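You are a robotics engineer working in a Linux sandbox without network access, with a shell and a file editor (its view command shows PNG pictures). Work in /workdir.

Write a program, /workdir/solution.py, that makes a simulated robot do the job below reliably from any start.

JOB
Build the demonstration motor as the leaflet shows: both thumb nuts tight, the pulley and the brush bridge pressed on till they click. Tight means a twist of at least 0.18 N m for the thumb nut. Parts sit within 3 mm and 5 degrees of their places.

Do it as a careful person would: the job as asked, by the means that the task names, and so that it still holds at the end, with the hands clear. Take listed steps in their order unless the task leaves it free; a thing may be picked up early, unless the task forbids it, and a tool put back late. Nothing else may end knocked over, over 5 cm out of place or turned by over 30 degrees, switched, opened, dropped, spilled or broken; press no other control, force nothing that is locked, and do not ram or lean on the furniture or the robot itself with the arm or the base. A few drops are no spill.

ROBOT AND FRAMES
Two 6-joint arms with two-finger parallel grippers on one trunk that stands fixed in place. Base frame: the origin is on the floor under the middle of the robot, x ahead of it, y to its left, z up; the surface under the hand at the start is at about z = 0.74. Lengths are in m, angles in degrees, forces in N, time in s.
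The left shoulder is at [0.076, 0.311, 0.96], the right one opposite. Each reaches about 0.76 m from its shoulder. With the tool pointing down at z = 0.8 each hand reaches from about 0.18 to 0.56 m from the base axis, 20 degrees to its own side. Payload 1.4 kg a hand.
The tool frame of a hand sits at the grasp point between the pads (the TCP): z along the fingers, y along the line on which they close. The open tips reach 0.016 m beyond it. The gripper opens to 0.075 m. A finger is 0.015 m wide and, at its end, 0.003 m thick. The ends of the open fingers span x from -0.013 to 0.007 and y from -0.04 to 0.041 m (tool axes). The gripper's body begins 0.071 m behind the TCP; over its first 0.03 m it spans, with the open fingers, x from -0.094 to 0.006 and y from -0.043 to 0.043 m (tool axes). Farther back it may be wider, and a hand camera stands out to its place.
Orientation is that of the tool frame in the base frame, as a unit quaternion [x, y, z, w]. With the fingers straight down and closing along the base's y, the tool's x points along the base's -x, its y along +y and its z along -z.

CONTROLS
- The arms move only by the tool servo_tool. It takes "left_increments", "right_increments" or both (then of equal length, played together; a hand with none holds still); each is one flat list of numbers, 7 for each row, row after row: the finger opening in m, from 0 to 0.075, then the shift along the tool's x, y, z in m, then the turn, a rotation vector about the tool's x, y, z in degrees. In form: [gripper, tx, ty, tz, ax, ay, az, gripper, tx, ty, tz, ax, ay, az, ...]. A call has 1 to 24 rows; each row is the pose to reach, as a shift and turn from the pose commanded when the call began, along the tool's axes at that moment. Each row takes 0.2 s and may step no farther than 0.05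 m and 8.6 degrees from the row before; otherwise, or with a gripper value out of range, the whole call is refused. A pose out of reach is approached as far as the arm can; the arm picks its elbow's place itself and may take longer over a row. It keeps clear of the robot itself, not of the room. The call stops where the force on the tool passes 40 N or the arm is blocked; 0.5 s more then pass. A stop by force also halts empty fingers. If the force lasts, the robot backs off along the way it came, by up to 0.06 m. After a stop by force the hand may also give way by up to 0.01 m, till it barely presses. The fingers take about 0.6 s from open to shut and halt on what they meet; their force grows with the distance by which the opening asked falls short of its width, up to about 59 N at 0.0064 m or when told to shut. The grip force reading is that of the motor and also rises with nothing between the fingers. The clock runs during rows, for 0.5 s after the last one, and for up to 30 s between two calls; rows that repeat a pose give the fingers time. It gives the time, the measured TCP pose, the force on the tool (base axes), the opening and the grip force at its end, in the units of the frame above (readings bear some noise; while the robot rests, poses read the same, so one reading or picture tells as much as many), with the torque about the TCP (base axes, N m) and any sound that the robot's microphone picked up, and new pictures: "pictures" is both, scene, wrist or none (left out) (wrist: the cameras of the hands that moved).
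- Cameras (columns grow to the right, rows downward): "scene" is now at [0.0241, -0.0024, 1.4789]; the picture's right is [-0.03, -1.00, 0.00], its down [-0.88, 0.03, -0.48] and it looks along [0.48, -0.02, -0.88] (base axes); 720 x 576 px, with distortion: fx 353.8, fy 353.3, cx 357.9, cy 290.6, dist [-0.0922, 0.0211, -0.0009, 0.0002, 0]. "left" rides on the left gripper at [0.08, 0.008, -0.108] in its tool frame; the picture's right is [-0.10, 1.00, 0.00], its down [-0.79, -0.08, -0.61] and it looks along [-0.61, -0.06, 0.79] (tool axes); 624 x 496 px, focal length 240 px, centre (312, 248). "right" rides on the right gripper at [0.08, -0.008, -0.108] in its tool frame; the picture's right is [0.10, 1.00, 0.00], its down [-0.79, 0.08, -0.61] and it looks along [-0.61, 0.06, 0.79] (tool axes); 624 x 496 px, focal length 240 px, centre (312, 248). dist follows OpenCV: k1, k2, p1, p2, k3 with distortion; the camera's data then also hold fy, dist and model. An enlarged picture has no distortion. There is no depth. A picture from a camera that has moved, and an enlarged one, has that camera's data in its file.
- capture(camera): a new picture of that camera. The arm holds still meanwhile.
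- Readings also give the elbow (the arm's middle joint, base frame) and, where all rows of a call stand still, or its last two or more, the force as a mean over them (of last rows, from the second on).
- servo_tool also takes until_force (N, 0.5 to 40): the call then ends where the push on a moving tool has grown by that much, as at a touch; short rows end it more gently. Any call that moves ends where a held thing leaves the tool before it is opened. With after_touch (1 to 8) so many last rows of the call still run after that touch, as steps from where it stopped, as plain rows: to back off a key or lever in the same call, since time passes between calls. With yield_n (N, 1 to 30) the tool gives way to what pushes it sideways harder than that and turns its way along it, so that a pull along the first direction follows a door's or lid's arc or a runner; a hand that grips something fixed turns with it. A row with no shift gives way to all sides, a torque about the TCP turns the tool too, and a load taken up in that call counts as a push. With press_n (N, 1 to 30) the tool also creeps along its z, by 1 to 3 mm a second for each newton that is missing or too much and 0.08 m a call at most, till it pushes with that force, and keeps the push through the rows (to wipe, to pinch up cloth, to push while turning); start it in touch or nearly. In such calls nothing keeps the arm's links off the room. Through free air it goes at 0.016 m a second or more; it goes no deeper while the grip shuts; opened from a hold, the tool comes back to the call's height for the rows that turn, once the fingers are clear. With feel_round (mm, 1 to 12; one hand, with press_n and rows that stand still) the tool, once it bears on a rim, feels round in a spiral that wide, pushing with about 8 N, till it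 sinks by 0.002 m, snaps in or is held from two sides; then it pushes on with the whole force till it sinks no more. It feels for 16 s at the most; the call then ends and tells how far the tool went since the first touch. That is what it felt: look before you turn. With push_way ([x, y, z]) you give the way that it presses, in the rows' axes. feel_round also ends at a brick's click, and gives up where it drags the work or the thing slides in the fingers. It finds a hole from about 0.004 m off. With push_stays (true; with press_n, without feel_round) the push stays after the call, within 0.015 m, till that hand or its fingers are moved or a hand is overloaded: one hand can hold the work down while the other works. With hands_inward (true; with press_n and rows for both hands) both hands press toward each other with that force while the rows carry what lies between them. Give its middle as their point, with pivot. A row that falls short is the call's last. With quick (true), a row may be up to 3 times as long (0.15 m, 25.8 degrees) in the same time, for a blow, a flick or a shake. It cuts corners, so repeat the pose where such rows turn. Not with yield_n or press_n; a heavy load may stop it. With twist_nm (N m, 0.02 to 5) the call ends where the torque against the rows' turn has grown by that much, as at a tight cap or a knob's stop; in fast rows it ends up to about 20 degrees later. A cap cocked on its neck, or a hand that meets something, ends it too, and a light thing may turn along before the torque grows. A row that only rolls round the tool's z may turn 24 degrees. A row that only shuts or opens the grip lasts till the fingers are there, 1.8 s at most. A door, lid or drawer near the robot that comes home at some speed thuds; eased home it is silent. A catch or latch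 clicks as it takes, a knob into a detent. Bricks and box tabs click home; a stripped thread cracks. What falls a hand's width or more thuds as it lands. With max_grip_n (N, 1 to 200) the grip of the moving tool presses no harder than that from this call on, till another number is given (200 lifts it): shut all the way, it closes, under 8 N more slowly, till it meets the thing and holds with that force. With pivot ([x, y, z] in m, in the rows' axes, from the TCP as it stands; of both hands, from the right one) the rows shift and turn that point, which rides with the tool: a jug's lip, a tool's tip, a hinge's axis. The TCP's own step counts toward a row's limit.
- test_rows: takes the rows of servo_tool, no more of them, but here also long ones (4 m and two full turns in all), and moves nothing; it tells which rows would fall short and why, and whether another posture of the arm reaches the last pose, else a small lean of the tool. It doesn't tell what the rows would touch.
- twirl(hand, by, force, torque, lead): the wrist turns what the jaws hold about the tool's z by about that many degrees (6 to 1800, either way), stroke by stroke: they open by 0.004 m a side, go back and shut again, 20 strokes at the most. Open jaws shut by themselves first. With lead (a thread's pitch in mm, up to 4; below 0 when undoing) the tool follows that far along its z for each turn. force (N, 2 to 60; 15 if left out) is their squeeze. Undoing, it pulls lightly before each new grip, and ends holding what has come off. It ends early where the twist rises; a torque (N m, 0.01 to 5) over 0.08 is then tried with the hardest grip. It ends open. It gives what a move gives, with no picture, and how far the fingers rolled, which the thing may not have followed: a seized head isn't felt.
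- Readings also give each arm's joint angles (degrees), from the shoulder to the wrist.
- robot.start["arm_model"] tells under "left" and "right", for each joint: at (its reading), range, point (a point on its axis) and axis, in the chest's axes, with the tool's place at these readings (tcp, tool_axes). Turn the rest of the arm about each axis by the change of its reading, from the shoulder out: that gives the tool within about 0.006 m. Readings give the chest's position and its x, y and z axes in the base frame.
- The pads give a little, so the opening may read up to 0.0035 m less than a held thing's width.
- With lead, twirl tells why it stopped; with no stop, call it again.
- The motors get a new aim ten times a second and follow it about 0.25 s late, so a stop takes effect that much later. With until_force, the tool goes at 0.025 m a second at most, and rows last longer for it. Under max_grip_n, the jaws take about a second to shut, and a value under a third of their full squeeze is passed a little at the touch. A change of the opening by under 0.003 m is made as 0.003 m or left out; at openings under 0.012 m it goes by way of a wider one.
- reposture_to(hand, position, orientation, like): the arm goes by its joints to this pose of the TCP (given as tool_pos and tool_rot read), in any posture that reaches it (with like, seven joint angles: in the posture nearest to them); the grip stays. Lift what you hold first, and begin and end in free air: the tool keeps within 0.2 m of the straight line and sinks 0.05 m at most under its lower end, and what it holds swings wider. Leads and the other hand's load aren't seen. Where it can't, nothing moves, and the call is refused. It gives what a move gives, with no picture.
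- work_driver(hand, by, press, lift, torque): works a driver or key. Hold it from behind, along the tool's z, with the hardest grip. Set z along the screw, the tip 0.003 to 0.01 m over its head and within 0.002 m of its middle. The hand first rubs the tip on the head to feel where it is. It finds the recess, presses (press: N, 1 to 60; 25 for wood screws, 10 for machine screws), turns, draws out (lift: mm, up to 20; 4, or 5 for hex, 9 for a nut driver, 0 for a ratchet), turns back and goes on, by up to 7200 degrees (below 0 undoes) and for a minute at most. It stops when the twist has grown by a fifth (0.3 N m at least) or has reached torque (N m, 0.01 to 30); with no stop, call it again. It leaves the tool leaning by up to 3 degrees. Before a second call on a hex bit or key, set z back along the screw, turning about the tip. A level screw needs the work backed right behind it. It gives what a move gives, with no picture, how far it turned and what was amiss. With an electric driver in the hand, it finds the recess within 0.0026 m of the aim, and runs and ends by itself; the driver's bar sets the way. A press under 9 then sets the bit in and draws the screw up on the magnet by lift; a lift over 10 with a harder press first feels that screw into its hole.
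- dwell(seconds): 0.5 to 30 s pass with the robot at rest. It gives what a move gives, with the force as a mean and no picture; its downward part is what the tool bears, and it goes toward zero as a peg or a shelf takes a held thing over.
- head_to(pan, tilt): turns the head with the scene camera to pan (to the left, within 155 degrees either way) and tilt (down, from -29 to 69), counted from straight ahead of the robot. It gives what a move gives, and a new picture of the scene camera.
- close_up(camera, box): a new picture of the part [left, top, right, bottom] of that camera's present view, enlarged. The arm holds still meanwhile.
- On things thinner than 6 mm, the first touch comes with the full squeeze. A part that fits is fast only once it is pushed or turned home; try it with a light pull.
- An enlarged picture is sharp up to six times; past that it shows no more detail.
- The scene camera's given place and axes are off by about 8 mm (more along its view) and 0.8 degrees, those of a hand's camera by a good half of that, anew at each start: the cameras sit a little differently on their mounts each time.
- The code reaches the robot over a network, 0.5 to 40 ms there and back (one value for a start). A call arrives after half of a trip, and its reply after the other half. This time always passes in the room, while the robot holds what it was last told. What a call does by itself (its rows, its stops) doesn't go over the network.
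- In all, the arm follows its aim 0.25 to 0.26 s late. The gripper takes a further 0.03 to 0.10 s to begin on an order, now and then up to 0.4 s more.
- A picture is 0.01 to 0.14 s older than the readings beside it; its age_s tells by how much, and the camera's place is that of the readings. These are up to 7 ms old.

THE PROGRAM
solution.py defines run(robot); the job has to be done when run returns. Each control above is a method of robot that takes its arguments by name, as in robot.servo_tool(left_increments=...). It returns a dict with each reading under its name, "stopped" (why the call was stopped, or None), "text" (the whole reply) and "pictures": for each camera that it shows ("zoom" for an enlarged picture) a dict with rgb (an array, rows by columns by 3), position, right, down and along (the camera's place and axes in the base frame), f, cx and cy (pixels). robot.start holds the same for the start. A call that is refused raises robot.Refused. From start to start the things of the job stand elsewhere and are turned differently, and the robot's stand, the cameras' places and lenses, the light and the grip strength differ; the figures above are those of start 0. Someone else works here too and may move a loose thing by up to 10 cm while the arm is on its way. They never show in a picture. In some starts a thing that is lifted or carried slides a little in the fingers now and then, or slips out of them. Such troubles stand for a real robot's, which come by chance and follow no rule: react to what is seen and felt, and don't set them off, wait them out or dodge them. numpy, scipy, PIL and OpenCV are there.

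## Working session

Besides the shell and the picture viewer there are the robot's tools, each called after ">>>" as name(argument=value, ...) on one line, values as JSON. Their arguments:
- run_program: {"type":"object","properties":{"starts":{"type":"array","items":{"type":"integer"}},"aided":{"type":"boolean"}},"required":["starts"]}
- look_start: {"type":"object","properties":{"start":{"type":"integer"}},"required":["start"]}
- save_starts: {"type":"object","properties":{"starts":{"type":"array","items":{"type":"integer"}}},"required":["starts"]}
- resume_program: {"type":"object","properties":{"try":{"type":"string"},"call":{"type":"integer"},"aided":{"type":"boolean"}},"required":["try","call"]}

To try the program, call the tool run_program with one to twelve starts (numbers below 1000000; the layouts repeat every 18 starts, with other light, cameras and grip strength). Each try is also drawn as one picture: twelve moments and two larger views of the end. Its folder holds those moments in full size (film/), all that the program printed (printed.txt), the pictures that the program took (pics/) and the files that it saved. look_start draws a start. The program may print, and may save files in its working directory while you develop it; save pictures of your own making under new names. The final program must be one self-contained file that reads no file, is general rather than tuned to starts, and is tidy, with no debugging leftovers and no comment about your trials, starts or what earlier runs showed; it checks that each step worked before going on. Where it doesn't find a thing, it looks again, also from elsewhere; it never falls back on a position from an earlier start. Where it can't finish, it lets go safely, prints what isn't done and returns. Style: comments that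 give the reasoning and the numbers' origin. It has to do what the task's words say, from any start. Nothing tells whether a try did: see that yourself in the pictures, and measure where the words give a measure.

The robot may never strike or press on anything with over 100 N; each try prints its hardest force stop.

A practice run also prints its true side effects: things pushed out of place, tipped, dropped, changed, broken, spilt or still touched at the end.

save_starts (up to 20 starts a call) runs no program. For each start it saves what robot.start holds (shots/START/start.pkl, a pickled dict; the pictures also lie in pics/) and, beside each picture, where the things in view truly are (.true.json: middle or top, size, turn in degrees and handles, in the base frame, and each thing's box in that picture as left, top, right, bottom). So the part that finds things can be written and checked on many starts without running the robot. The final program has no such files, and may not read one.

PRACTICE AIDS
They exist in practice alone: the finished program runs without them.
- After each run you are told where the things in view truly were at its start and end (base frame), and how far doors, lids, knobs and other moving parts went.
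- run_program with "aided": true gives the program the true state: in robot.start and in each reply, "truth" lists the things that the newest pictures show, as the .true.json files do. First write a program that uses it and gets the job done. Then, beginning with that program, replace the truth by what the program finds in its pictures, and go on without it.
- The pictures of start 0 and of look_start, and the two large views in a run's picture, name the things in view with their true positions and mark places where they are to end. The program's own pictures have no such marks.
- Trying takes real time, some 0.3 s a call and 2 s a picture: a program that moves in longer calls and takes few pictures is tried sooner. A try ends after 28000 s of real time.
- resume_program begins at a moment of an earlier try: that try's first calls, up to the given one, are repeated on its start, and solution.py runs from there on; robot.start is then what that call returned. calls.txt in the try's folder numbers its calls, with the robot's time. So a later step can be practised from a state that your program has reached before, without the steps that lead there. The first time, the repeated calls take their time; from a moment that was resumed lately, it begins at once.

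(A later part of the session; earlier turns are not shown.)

```bash
cd /workdir && python3 exp/strip.py /workdir/solution.py && wc solution.py && cp solution.py /workdir/exp/final_044.py && sed -n 1,520p solution.py
```

```text
dropped 44 left 2776 longest 130
undefined set()
unused defs/imports set()
attrs never read set()
unused globals set()
unused in sign {'r', 'v'}
unused in sign {'v'}
  2776  19058 143568 solution.py
"""Builds the demonstration motor in the leaflet's order: posts, armature, bars, thumb nuts, pulley,
magnets and brush bridge.

The arms are soft and their readings are some degrees off, while the parts fit within a millimetre. So:
- Every thing has a shape, which is fitted to the edges in the pictures. The scene camera finds the things.
- Each hand's camera looks at the base from several postures, which gives that arm's errors.
- The base is drawn to where the hands can work on it from above.
- A planner picks the grips, and rests on the table between them for parts that lie the wrong way.
- Before a part goes in, one camera measures both it and the base. The last millimetres go by feel.
- Each step is checked by sight, and by the click or the twist where there is one. After any trouble the
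  hands are freed, the table is looked at afresh and the step is taken up where it has got to.

Lengths are in m and angles in degrees, unless a comment says otherwise. Poses are 4 x 4 matrices.
"""
import functools
import itertools
import math

import cv2
import numpy as np
from scipy.optimize import least_squares
from scipy.spatial import ConvexHull
from scipy.spatial.transform import Rotation

MM = 0.001
UP = np.array([0.0, 0.0, 1.0])


# ---------------------------------------------------------------- poses

def pose(p=(0, 0, 0), R=None):
    T = np.eye(4)
    T[:3, 3] = p
    if R is not None:
        T[:3, :3] = R
    return T


def rot(axis, deg):
    c, s = math.cos(math.radians(deg)), math.sin(math.radians(deg))
    i, j = {'x': (1, 2), 'y': (2, 0), 'z': (0, 1)}[axis]
    T = np.eye(4)
    T[i, i], T[i, j], T[j, i], T[j, j] = c, -s, s, c
    return T


def inv(T):
    return pose(-T[:3, :3].T @ T[:3, 3], T[:3, :3].T)


def apply(T, P):
    return np.asarray(P) @ T[:3, :3].T + T[:3, 3]


def rotvec(R):
    return Rotation.from_matrix(R[:3, :3]).as_rotvec()


def turn(v):
    return cv2.Rodrigues(np.asarray(v, float))[0]


def unit(v):
    return np.asarray(v, float) / np.linalg.norm(v)


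def wrap(deg, period=360.0):
    return (deg + period / 2) % period - period / 2


def gap(A, B):
    """Distance (m) and angle (degrees) between two poses."""
    c = (np.sum(A[:3, :3] * B[:3, :3]) - 1) / 2
    return float(np.linalg.norm(A[:3, 3] - B[:3, 3])), math.degrees(math.acos(min(1.0, max(-1.0, c))))


def blend(A, B, t):
    return pose(A[:3, 3] + t * (B[:3, 3] - A[:3, 3]), A[:3, :3] @ turn(t * rotvec(A[:3, :3].T @ B[:3, :3])))


def shifted(T, d):
    T = T.copy()
    T[..., :3, 3] += d
    return T


def level(v, to=UP):
    """The smallest rotation that turns the direction v up (or to another direction)."""
    axis = np.cross(v, to)
    angle = math.atan2(np.linalg.norm(axis), np.dot(v, to))
    if np.linalg.norm(axis) < 1e-9:
        axis = np.cross(v, (0.6, 0.8, 0.0))
    return turn(unit(axis) * angle)


def yaw_of(T):
    return math.degrees(math.atan2(T[1, 0], T[0, 0]))


DOWN = rot('y', 180)        # fingers straight down, closing along the base's y


# ---------------------------------------------------------------- kinematics
# Link lengths are those of robot.start["arm_model"] at a square posture. Joint angles are
# kept in the right arm's signs; the left arm reads joints 1, 5 and 6 the other way round.

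SHOULDER_Z, SHOULDER_R, UPPER_ARM, WRIST = 0.96, 0.02, 0.264, 0.074
FOREARM, FOREARM_BEND = math.hypot(0.245, 0.06), math.degrees(math.atan2(0.06, 0.245))
TCP_FROM_WRIST = np.array([0.044, 0.0, 0.1663])
Q_LOW = np.array([-148.0, -88, 2, -88, 2, -118])
Q_HIGH = np.array([148.0, 118, 175, 88, 178, 118])
SIDE = {'left': 1, 'right': -1}


def joints_read(hand, reading):
    q = np.delete(np.array(reading[hand + '_joint angles'], float), 2)
    return q if hand == 'right' else np.array([-q[0], q[1], q[2], q[3], 180 - q[4], -q[5]])


def links(hand, q):
    """Frames at the shoulder, the elbow, the wrist's pitch joint, its middle and the TCP."""
    shoulder = pose((0.06, 0.3 * SIDE[hand], SHOULDER_Z)) @ rot('z', q[0]) @ pose((SHOULDER_R, 0, 0)) @ rot('y', q[1])
    elbow = shoulder @ pose((0, 0, UPPER_ARM)) @ rot('y', q[2] - 90)
    pitch = elbow @ pose((0.245, 0, 0.06)) @ rot('y', q[3] - 90)
    wrist = pitch @ pose((0, 0, -WRIST)) @ rot('x', 90 - q[4])
    return shoulder, elbow, pitch, wrist, wrist @ rot('z', -q[5]) @ DOWN @ pose(TCP_FROM_WRIST)


def fk(hand, q):
    return links(hand, q)[-1]


def ik(hand, T):
    """Elbow-up joint angles for one TCP pose or many; not numbers where the arm is too short."""
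    x, z = np.moveaxis(T[..., :3, 0], -1, 0), np.moveaxis(T[..., :3, 2], -1, 0)
    w = np.moveaxis(T[..., :3, 3] - T[..., :3, :3] @ TCP_FROM_WRIST - (0.06, 0.3 * SIDE[hand], SHOULDER_Z), -1, 0)
    q1 = np.arctan2(w[1], w[0])
    c1, s1 = np.cos(q1), np.sin(q1)
    pitch = np.arctan2(-z[2], z[0] * c1 + z[1] * s1)
    r = np.hypot(w[0], w[1]) - SHOULDER_R - WRIST * np.cos(pitch)
    h = w[2] + WRIST * np.sin(pitch)
    c = (r * r + h * h - UPPER_ARM ** 2 - FOREARM ** 2) / (2 * UPPER_ARM * FOREARM)
    bend = np.arccos(np.where(np.abs(c) <= 1, c, np.nan))
    q2 = np.degrees(np.arctan2(r, h) - np.arctan2(FOREARM * np.sin(bend), UPPER_ARM + FOREARM * c))
    q3 = np.degrees(bend) + FOREARM_BEND
    q4 = wrap(np.degrees(pitch) + 90 - q2 - q3)
    q5 = np.degrees(np.arccos(np.clip(z[1] * c1 - z[0] * s1, -1, 1)))
    x0 = -np.array([np.sin(pitch) * c1, np.sin(pitch) * s1, np.cos(pitch)])     # the tool's x with no roll
    q6 = np.degrees(np.arctan2(-(x0 * np.moveaxis(T[..., :3, 1], -1, 0)).sum(0), (x0 * x).sum(0)))
    return np.stack([np.degrees(q1), q2, q3, q4, q5, q6], -1)


def slack(q):
    """Degrees left to the nearest joint limit; a nearly straight elbow counts as one."""
    return np.nan_to_num(np.minimum(np.minimum(q - Q_LOW, Q_HIGH - q).min(-1), q[..., 2] - FOREARM_BEND - 12), nan=-90.0)


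# The hand's corners (camera, its line of sight, body, fingertips) and the wrist, in the tool's frame,
# and the radius that each stands for; the last radius is that of the forearm's end.
CORNERS = np.array([(x, k * y, z) for k in (-1, 1)
                    for x, y, z in ((114, 30, -112), (98, 30, -91), (80, 30, -145), (45, 10, -50),
                                    (-94, 60, -60), (-40, 60, -60), (9, 60, -60), (0, 35, 16))] + [(-44, 0, -166)]) * MM
RADII = np.r_[np.zeros(16), 0.06, 0.06]
# The front corner of the robot's platform, as its cameras see it, and the 16 mm more that the robot keeps off itself.
STAND = np.array([0.155, 0.435, 0.855]) + 0.016


def berth(hand, T, q, walls):
    """How far (m) the hand and the forearm stay from the platform, the arms' feet and the walls."""
    q1, upper, fore = np.radians([q[..., 0], q[..., 1], q[..., 1] + q[..., 2] - FOREARM_BEND])
    r = SHOULDER_R + UPPER_ARM * np.sin(upper) + FOREARM * np.sin(fore)
    end = np.stack([0.06 + r * np.cos(q1), 0.3 * SIDE[hand] + r * np.sin(q1),
                    SHOULDER_Z + UPPER_ARM * np.cos(upper) + FOREARM * np.cos(fore)], -1)
    P = np.concatenate([CORNERS @ np.swapaxes(T[..., :3, :3], -1, -2) + T[..., None, :3, 3], end[..., None, :]], -2)
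    x, y, z = P[..., 0], np.abs(P[..., 1]), P[..., 2]
    gaps = [np.max([x - STAND[0], y - STAND[1], z - STAND[2]], 0), np.maximum(np.hypot(x - 0.06, y - 0.3) - 0.06, z - 1.02)]
    gaps += [-(P[..., :2] @ wall[:2] + wall[2]) for wall in walls]
    return np.nan_to_num((np.min(gaps, 0) - RADII).min(-1))


# ---------------------------------------------------------------- shapes

class Shape:
    """A thing as points along its edges (to fit it to pictures) and convex solids (to tell
    what hides or touches what). Sizes are given in mm and kept in m."""

    def __init__(self, step=2.0):
        self.step, self.rows, self.solids = step, [], []

    def edge(self, a, b, n1, n2, sharp=True, bevel=0.0, step=None):
        """A straight edge between two faces. One that isn't sharp shows only as an outline."""
        a, b = np.array(a, float), np.array(b, float)
        length = np.linalg.norm(b - a)
        n = max(1, int(length / (step or self.step) + 0.5))
        for t in (np.arange(n) + 0.5) / n:
            self.rows.append(np.r_[(a + t * (b - a)) * MM, (b - a) / length, n1, n2, sharp, bevel * MM])

    def solid(self, corners):
        V = np.array(corners, float) * MM
        planes = np.unique(ConvexHull(V).equations.round(7), axis=0)
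        self.solids.append((planes, V))

    def block(self, x0, x1, y0, y1, z0, z1):
        self.solid([(x, y, z) for x in (x0, x1) for y in (y0, y1) for z in (z0, z1)])

    def prism(self, outline, lo, hi, axis=2, bevel=0.0, ends=(0, 1), step=None, sharp=True):
        """Edges of a counter-clockwise outline drawn out along an axis."""
        def at(p, h):
            return np.roll([p[0], p[1], h], axis - 2)
        pts = np.array(outline, float)
        sides = [at(unit((q[1] - p[1], p[0] - q[0])), 0) for p, q in zip(pts, np.roll(pts, -1, 0))]
        for i, (p, q) in enumerate(zip(pts, np.roll(pts, -1, 0))):
            for k in ends:
                self.edge(at(p, (lo, hi)[k]), at(q, (lo, hi)[k]), sides[i], at((0, 0), 2 * k - 1), sharp, bevel, step)
            corner = sides[i] @ sides[i - 1] < 0.8
            self.edge(at(p, lo), at(p, hi), sides[i], sides[i - 1], sharp and corner, bevel * corner, step)

    def box(self, x0, x1, y0, y1, z0, z1, **how):
        self.prism([(x0, y0), (x1, y0), (x1, y1), (x0, y1)], z0, z1, **how)
        self.block(x0, x1, y0, y1, z0, z1)

    def cylinder(self, r, lo, hi, centre=(0, 0), axis=2, n=20, ends=(0, 1), step=None):
        self.prism(circle(r, n) + centre, lo, hi, axis, ends=ends, step=step)
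        self.solid([np.roll([*p, h], axis - 2) for p in circle(r, min(n, 10)) + centre for h in (lo, hi)])

    def ring(self, r, h, facing, centre=(0, 0), axis=2, step=99):
        """The rim of a hole in a flat face."""
        pts = [np.roll([*p, h], axis - 2) for p in circle(r, 12) * 1.035 + centre]
        normal = np.roll([0, 0, facing], axis - 2)
        for p, q in zip(pts, pts[1:] + pts[:1]):
            self.edge(p, q, normal, normal, step=step)

    def done(self):
        A = np.array(self.rows).reshape(-1, 14)
        self.P, self.D, self.N1, self.N2 = A[:, 0:3], A[:, 3:6], A[:, 6:9], A[:, 9:12]
        self.sharp, self.bevel = A[:, 12] > 0, A[:, 13]
        self.corners = np.vstack([V for _, V in self.solids])
        spread = np.random.default_rng(0).uniform(self.corners.min(0), self.corners.max(0), (2000, 3))
        self.filling = spread[depth_in(self, spread) > 0.0008][:60]
        self.low, self.high = self.corners.min(0), self.corners.max(0)
        seams = np.vstack([np.linspace(V[i], V[j], 2 + int(np.linalg.norm(V[i] - V[j]) / 0.006)) for _, V in self.solids
                           for face in ConvexHull(V).simplices for i, j in zip(face, np.roll(face, 1))])
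        seams = seams[np.unique(np.rint(seams / 0.004), axis=0, return_index=True)[1]]
        self.skin = np.vstack([self.corners, seams[depth_in(self, seams) < 0.0005]])
        self.sides = {}
        del self.rows
        return self

    def exposed(self, way):
        """Which edge points the shape itself leaves in sight from about this direction."""
        key = tuple(np.rint(4 * way).astype(int))
        if key not in self.sides:
            self.sides[key] = ~hidden(unit(key), self.P, [(self, np.eye(4))])
        return self.sides[key]


def circle(r, n):
    a = np.arange(n) * 2 * np.pi / n
    return r * np.c_[np.cos(a), np.sin(a)]


def depth_in(shape, P):
    """How deep (m) points lie in a shape; outside, about their distance from it, below 0."""
    return -np.min([(P @ planes[:, :3].T + planes[:, 3]).max(1) for planes, _ in shape.solids], axis=0)


def hidden(eye, P, things, margin=0.0004):
    """Which points lie behind a solid of the (shape, pose) pairs, seen from the eye."""
    out = np.zeros(len(P), bool)
    for shape, T in things:
        back = inv(T)
        o, Q = apply(back, eye), apply(back, P)
        for planes, _ in shape.solids:
            start = (planes[:, :3] @ o + planes[:, 3] + margin)[:, None]
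            rate = planes[:, :3] @ (Q - o).T
            rate[np.abs(rate) < 1e-12] = 1e-12
            t = -start / rate
            out |= np.where(rate < 0, t, 0).max(0) < np.where(rate > 0, t, 1).min(0)
    return out


def clearance(A, B, far=0.03):
    """The gap (m) between two (shape, pose) pairs, up to far; below 0 where they overlap."""
    least = far
    for (a, S), (b, T) in ((A, B), (B, A)):
        P = apply(inv(T) @ S, a.skin)
        P = P[np.all((P > b.low - far) & (P < b.high + far), axis=1)]
        if len(P):
            least = min(least, -depth_in(b, P).max())
    return least


# ---------------------------------------------------------------- the kit and the hand
# All sizes in mm, measured by fitting these shapes to enlarged pictures. The base's frame lies
# on its plate: x toward the pulley's end, y toward the blue pocket and the threaded studs.

TABLE, BOARD, PLATE = 0.74, 0.746, 0.758        # heights of the three surfaces (m)
POST_X, ROD_Y, ROD_TOP, STUD_TOP = 70, 16, 64, 73
PIN_X, PIN_Y, PIN_TOP = -41, 19, 13.5
POCKET_X, POCKET_Y, POCKET_TOP = 12, 36, 12.2
POST_TOP, AXIS_Z = 53.6, 50                     # a post's height, and the shaft's in its slot


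def make_base():
    s = Shape(3)
    s.box(-125, 125, -65, 65, -14.7, 0, bevel=1.5, step=6)
    s.block(-120, 120, -60, 60, -18, -14)
    for x in (-POST_X, POST_X):
        for y, top in ((-ROD_Y, ROD_TOP), (ROD_Y, STUD_TOP)):
            s.cylinder(2.9, 3, top - 1.5, (x, y), ends=())
            s.ring(1.75, top, 1, (x, y))
    for y in (-PIN_Y, PIN_Y):
        s.cylinder(1.9, 1, PIN_TOP - 2, (PIN_X, y), ends=())
    for y in (-POCKET_Y, POCKET_Y):
        x0, x1, y0, y1 = POCKET_X - 29.4, POCKET_X + 29.4, y - 14.4, y + 14.4
        s.prism([(x0, y0), (x1, y0), (x1, y1), (x0, y1)], 0, POCKET_TOP)
        s.prism([(x0 + 3.8, y0 + 3.8), (x0 + 3.8, y1 - 3.8), (x1 - 3.8, y1 - 3.8), (x1 - 3.8, y0 + 3.8)], 0, 8, ends=(0,))
        for wall in ((x0, x1, y0, y0 + 3.8), (x0, x1, y1 - 3.8, y1), (x0, x0 + 3.8, y0, y1), (x1 - 3.8, x1, y0, y1)):
            s.block(*wall, 0, POCKET_TOP - 0.8)
    for x in (-108, -90):                       # the two terminals
        s.cylinder(6.1, 0, 4, (x, -48), n=12)
        s.cylinder(4.5, 4, 12.2, (x, -48), n=12, ends=(1,))
    return s.done()


def make_post():
    s = Shape(2)
    half = [(26, 0), (26, POST_TOP), (5.6, POST_TOP), (3.35, 51.4), (3.35, 47)]
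    s.prism(half + [(-y, z) for y, z in half[::-1]], -8.9, 8.9, axis=0)
    s.block(-9, 9, -26, 26, 0, 47)
    for k in (-1, 1):
        s.solid([(x, k * y, z) for x in (-9, 9) for y, z in half[:4] + [(3.35, 0)]])
        s.ring(3.5, POST_TOP, 1, (0, k * ROD_Y))
        s.ring(3.5, 0, -1, (0, k * ROD_Y))
        s.edge((-9, k * 8.2, POST_TOP), (9, k * 8.2, POST_TOP), UP, UP)         # where the brass ends
        for x in (-1, 1):
            s.edge((8.9 * x, k * 8.2, 47), (8.9 * x, k * 8.2, POST_TOP), (x, 0, 0), (x, 0, 0))
            s.edge((8.9 * x, k * 8.2, 47), (8.9 * x, k * 3.35, 47), (x, 0, 0), (x, 0, 0))
    return s.done()


def make_bar():
    s = Shape(2)
    s.box(-9, 9, -26, 26, 0, 12, bevel=0.5)
    for y in (-ROD_Y, ROD_Y):
        s.ring(3.5, 12, 1, (0, y))
        s.ring(3.5, 0, -1, (0, y))
    return s.done()


def make_magnet():
    s = Shape(2.5)
    s.box(-25, 25, -10, 10, 0, 70, bevel=1.0)
    return s.done()


def make_nut():
    s = Shape(2)
    s.cylinder(13, 3.8, 15, n=12)
    s.cylinder(8, 0, 3.8, ends=(0,))
    s.ring(3.25, 15, 1)
    s.ring(3.25, 0, -1)
    return s.done()


def make_pulley():
    s = Shape(2)
    s.cylinder(17, 0, 5, n=32)
    s.cylinder(13.3, 5, 10, ends=())
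    s.cylinder(17, 10, 15, n=32)
    s.ring(4, 15, 1, step=1)
    s.ring(4, 0, -1, step=1)
    return s.done()


def make_armature():
    """Along z, from the commutator's end to the pulley's; 0 is midway between the spacers."""
    s = Shape(2)
    for r, lo, hi, ends in ((2.95, -85, -60.8, (0,)), (5.95, -60.8, -52.6, (0,)), (7, -52.6, -30.5, (0, 1)),
                            (2.95, -30.5, -22, ()), (5.95, 46, 60.8, (1,)), (2.95, 60.8, 81.2, ()),
                            (4.95, 81.2, 86.2, (0, 1)), (2.95, 86.2, 99.2, (1,))):
        s.cylinder(r, lo, hi, ends=ends)
    s.cylinder(22.2, -13.3, 37.5, n=36)
    s.solid([(*p, z) for z, r in ((-22, 10), (-17, 19), (41, 19), (46, 10)) for p in circle(r, 10)])
    return s.done()


def make_cradle():
    """The two wooden rests, in the frame of an armature that lies with its x down."""
    s = Shape(6)
    for z in (-70, 70):
        s.box(-3, 30, -20, 20, z - 7, z + 7)
    return s.done()


def make_bridge():
    s = Shape(2.5)
    s.box(-8, 8, -26, 26, 66.5, 80, bevel=1.2, sharp=False)     # so well rounded that only its outline shows
    for k in (-1, 1):
        s.box(-8, 8, *sorted((k * 12, k * 26)), 0, 68, bevel=0.3, ends=(0,))
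        s.block(-4, 4, k * 7, k * 12, 45, 56)       # the brushes
        s.ring(2.4, 0, -1, (0, k * PIN_Y))
    return s.done()


@functools.lru_cache(maxsize=None)
def make_hand(half, camera=True):
    """The hand in the tool's frame, each finger half (mm) from the middle: they are thin plates
    with a straight edge on the camera's side and a slanting one on the other."""
    s = Shape(1.5)
    cuts = [(16, -4.9, 0, 2.7), (-10.7, -25.4, 0, 7.6), (-45, -60, 4.6, 20.8)]    # z, back x, inner y, outer y
    for side in (-1, 1):
        rims = [np.array([(7, half + y0, z), (7, half + y1, z), (x, half + y1, z), (x, half + y0, z)]) * (1, side, 1)
                for z, x, y0, y1 in cuts]
        for A, B in zip(rims, rims[1:]):
            s.solid(np.vstack([A, B]))
            faces = [unit(np.cross(A[(i + 1) % 4] - A[i], B[i] - A[i])) for i in range(4)]
            faces = [n * np.sign(n @ (a - A.mean(0))) for n, a in zip(faces, A)]
            for i in range(4):
                s.edge(A[i], B[i], faces[i], faces[i - 1], sharp=False)
                if A is rims[0]:
                    s.edge(A[i], A[(i + 1) % 4], faces[i], (0, 0, 1), sharp=False, step=1)
        s.solid([(x, side * (half + y), z) for z, back, out in ((-45, -60, 21), (-56, -90, 29), (-68, -90, 29))
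                 for x in (8, back) for y in (0, out)])
    s.block(-94, 9, -45, 45, -84, -58)
    s.block(-76, -12, -32, 32, -160, -84)
    if camera:
        s.solid([(x, y, z) for y in (-30, 30)
                 for x, z in ((-12, -100), (64, -118), (98, -91), (114, -112), (80, -145), (-12, -145))])
    return s.done()


class Kind:
    """A kind of thing. paint tells its colour from the tones (see tones). round: it may stand
    turned any way about its z. flips: it looks the same upside down. tilts: the angles between
    its z and the vertical at which it may be found."""

    def __init__(self, name, shape, paint, round=False, flips=False, tilts=None):
        self.name, self.shape, self.paint, self.round, self.flips = name, shape, paint, round, flips
        self.low, self.high = shape.low, shape.high
        self.middle, self.size = (self.low + self.high) / 2, self.high - self.low
        self.radius = np.linalg.norm(shape.corners - self.middle, axis=1).max()
        ups = [(math.sin(t) * math.cos(a), math.sin(t) * math.sin(a), math.cos(t))
               for t in np.radians(tilts or range(0, 91 if flips else 181, 15))
               for a in ([0] if round else np.linspace(-np.pi / 2, np.pi / 2, 1 + 2 * int(6 * math.sin(t) + 0.5)))]
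        self.attitudes = np.array([rot('z', yaw)[:3, :3] @ level(up) for up in ups
                                   for yaw in range(0, 1 if round and abs(up[2]) > 0.999 else 360, 4 if tilts else 10)])


# The colour limits lie between the clusters that the kit's paints form in the tones.
BASE = Kind('base', make_base(), lambda r, b, v: (abs(r) < 0.12) & (abs(b) < 0.12) & (v > -0.5), tilts=(0,))
POST = Kind('post', make_post(), lambda r, b, v: (v < -0.8) & (r < 0.15) & (abs(b) < 0.3))
BAR = Kind('bar', make_bar(),
           lambda r, b, v: (abs(r + 0.02) < 0.06) & (abs(b - 0.07) < 0.05) & (v > -0.6) | (v > 0.3) & (b > -0.1), flips=True)
NUT = Kind('nut', make_nut(), lambda r, b, v: (b < -0.55) & (r < 0.4) | (v > 0.3) & (b < -0.15), round=True)
PULLEY = Kind('pulley', make_pulley(), lambda r, b, v: (b < -0.8) & (abs(r - 0.22) < 0.15) & (v > -0.5), round=True, flips=True)
ARMATURE = Kind('armature', make_armature(),
                lambda r, b, v: (r > 0.3) & (b < -0.5) & (r > -0.42 * b) | (v < -0.6) & (b < 0.15) & (r > -0.1),
                round=True, tilts=(80, 90, 100))
RED = Kind('red magnet', make_magnet(), lambda r, b, v: (r > 0.65) & (b > -0.3), flips=True)
BLUE = Kind('blue magnet', make_magnet(), lambda r, b, v: (r < -0.28) & (b > 0.4), flips=True)
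BRIDGE = Kind('bridge', make_bridge(), lambda r, b, v: (abs(r - 0.47) < 0.14) & (abs(b + 0.33) < 0.15) & (v < -0.3))
CRADLE = make_cradle()
for kind, mass in ((POST, 0.06), (BAR, 0.025), (NUT, 0.03), (PULLEY, 0.03),
                   (ARMATURE, 0.36), (RED, 0.2), (BLUE, 0.2), (BRIDGE, 0.05)):
    kind.mass = mass                                    # kg, from size and material; the arm bends under it


class Seat:
    """A part's place on the base (mm). It comes in against the direction out: entry is how far
    from its place it first meets the base, and clear how far it is free of everything."""

    def __init__(self, name, kind, place, entry, clear, R=np.eye(4), out=UP):
        self.name, self.kind, self.T = name, kind, pose(np.array(place) * MM) @ R
        self.entry, self.clear, self.out = entry * MM, clear * MM, np.array(out, float)


ALONG = rot('y', 90)
ENDS = (('commutator', -POST_X), ('pulley', POST_X))
BAR_TOP = POST_TOP + 12
# In the leaflet's order.
SEATS = ([Seat('post at the %s end' % end, POST, (x, 0, 0), STUD_TOP, 96) for end, x in ENDS]
         + [Seat('armature', ARMATURE, (0, 0, AXIS_Z), 6.6, 48, ALONG)]
         + [Seat('bar at the %s end' % end, BAR, (x, 0, POST_TOP), STUD_TOP - POST_TOP, 44) for end, x in ENDS]
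         + [Seat('thumb nut at the %s end' % end, NUT, (x, ROD_Y, BAR_TOP), STUD_TOP - BAR_TOP, 34) for end, x in ENDS]
         + [Seat('pulley', PULLEY, (86.2, 0, AXIS_Z), 13.3, 38, ALONG, (1, 0, 0)),
            Seat('red magnet', RED, (POCKET_X, -POCKET_Y, 0), POCKET_TOP, 92),
            Seat('blue magnet', BLUE, (POCKET_X, POCKET_Y, 0), POCKET_TOP, 92),
            Seat('brush bridge', BRIDGE, (PIN_X, 0, 0), PIN_TOP, 98)])


def is_table(r, b, v):
    return (abs(r + 0.2) < 0.07) & (abs(b - 0.21) < 0.07) & (v > -0.9)


def is_green_board(r, b, v):
    return (abs(r + 0.37) < 0.07) & (abs(b + 0.13) < 0.07) & (v > -0.9)


def is_cream_board(r, b, v):
    return (abs(r - 0.01) < 0.06) & (abs(b + 0.04) < 0.06) & (v > -0.6)


# ---------------------------------------------------------------- fitting shapes to pictures

def camera_of(picture):
    u, _, vt = np.linalg.svd(np.array([picture['right'], picture['down'], picture['along']]).T)
    return pose(picture['position'], u @ vt)


class View:
    """An undistorted picture with its camera's pose."""

    def __init__(self, picture, T=None, white=None):
        self.picture, self.rgb, self.white = picture, np.asarray(picture['rgb']), white
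        self.f, self.c = picture['f'], np.array([picture['cx'], picture['cy']]) - 0.5
        self.T = camera_of(picture) if T is None else T
        self.eye = self.T[:3, 3]
        self.size = np.array(self.rgb.shape[1::-1])
        self.blurred = {}
```

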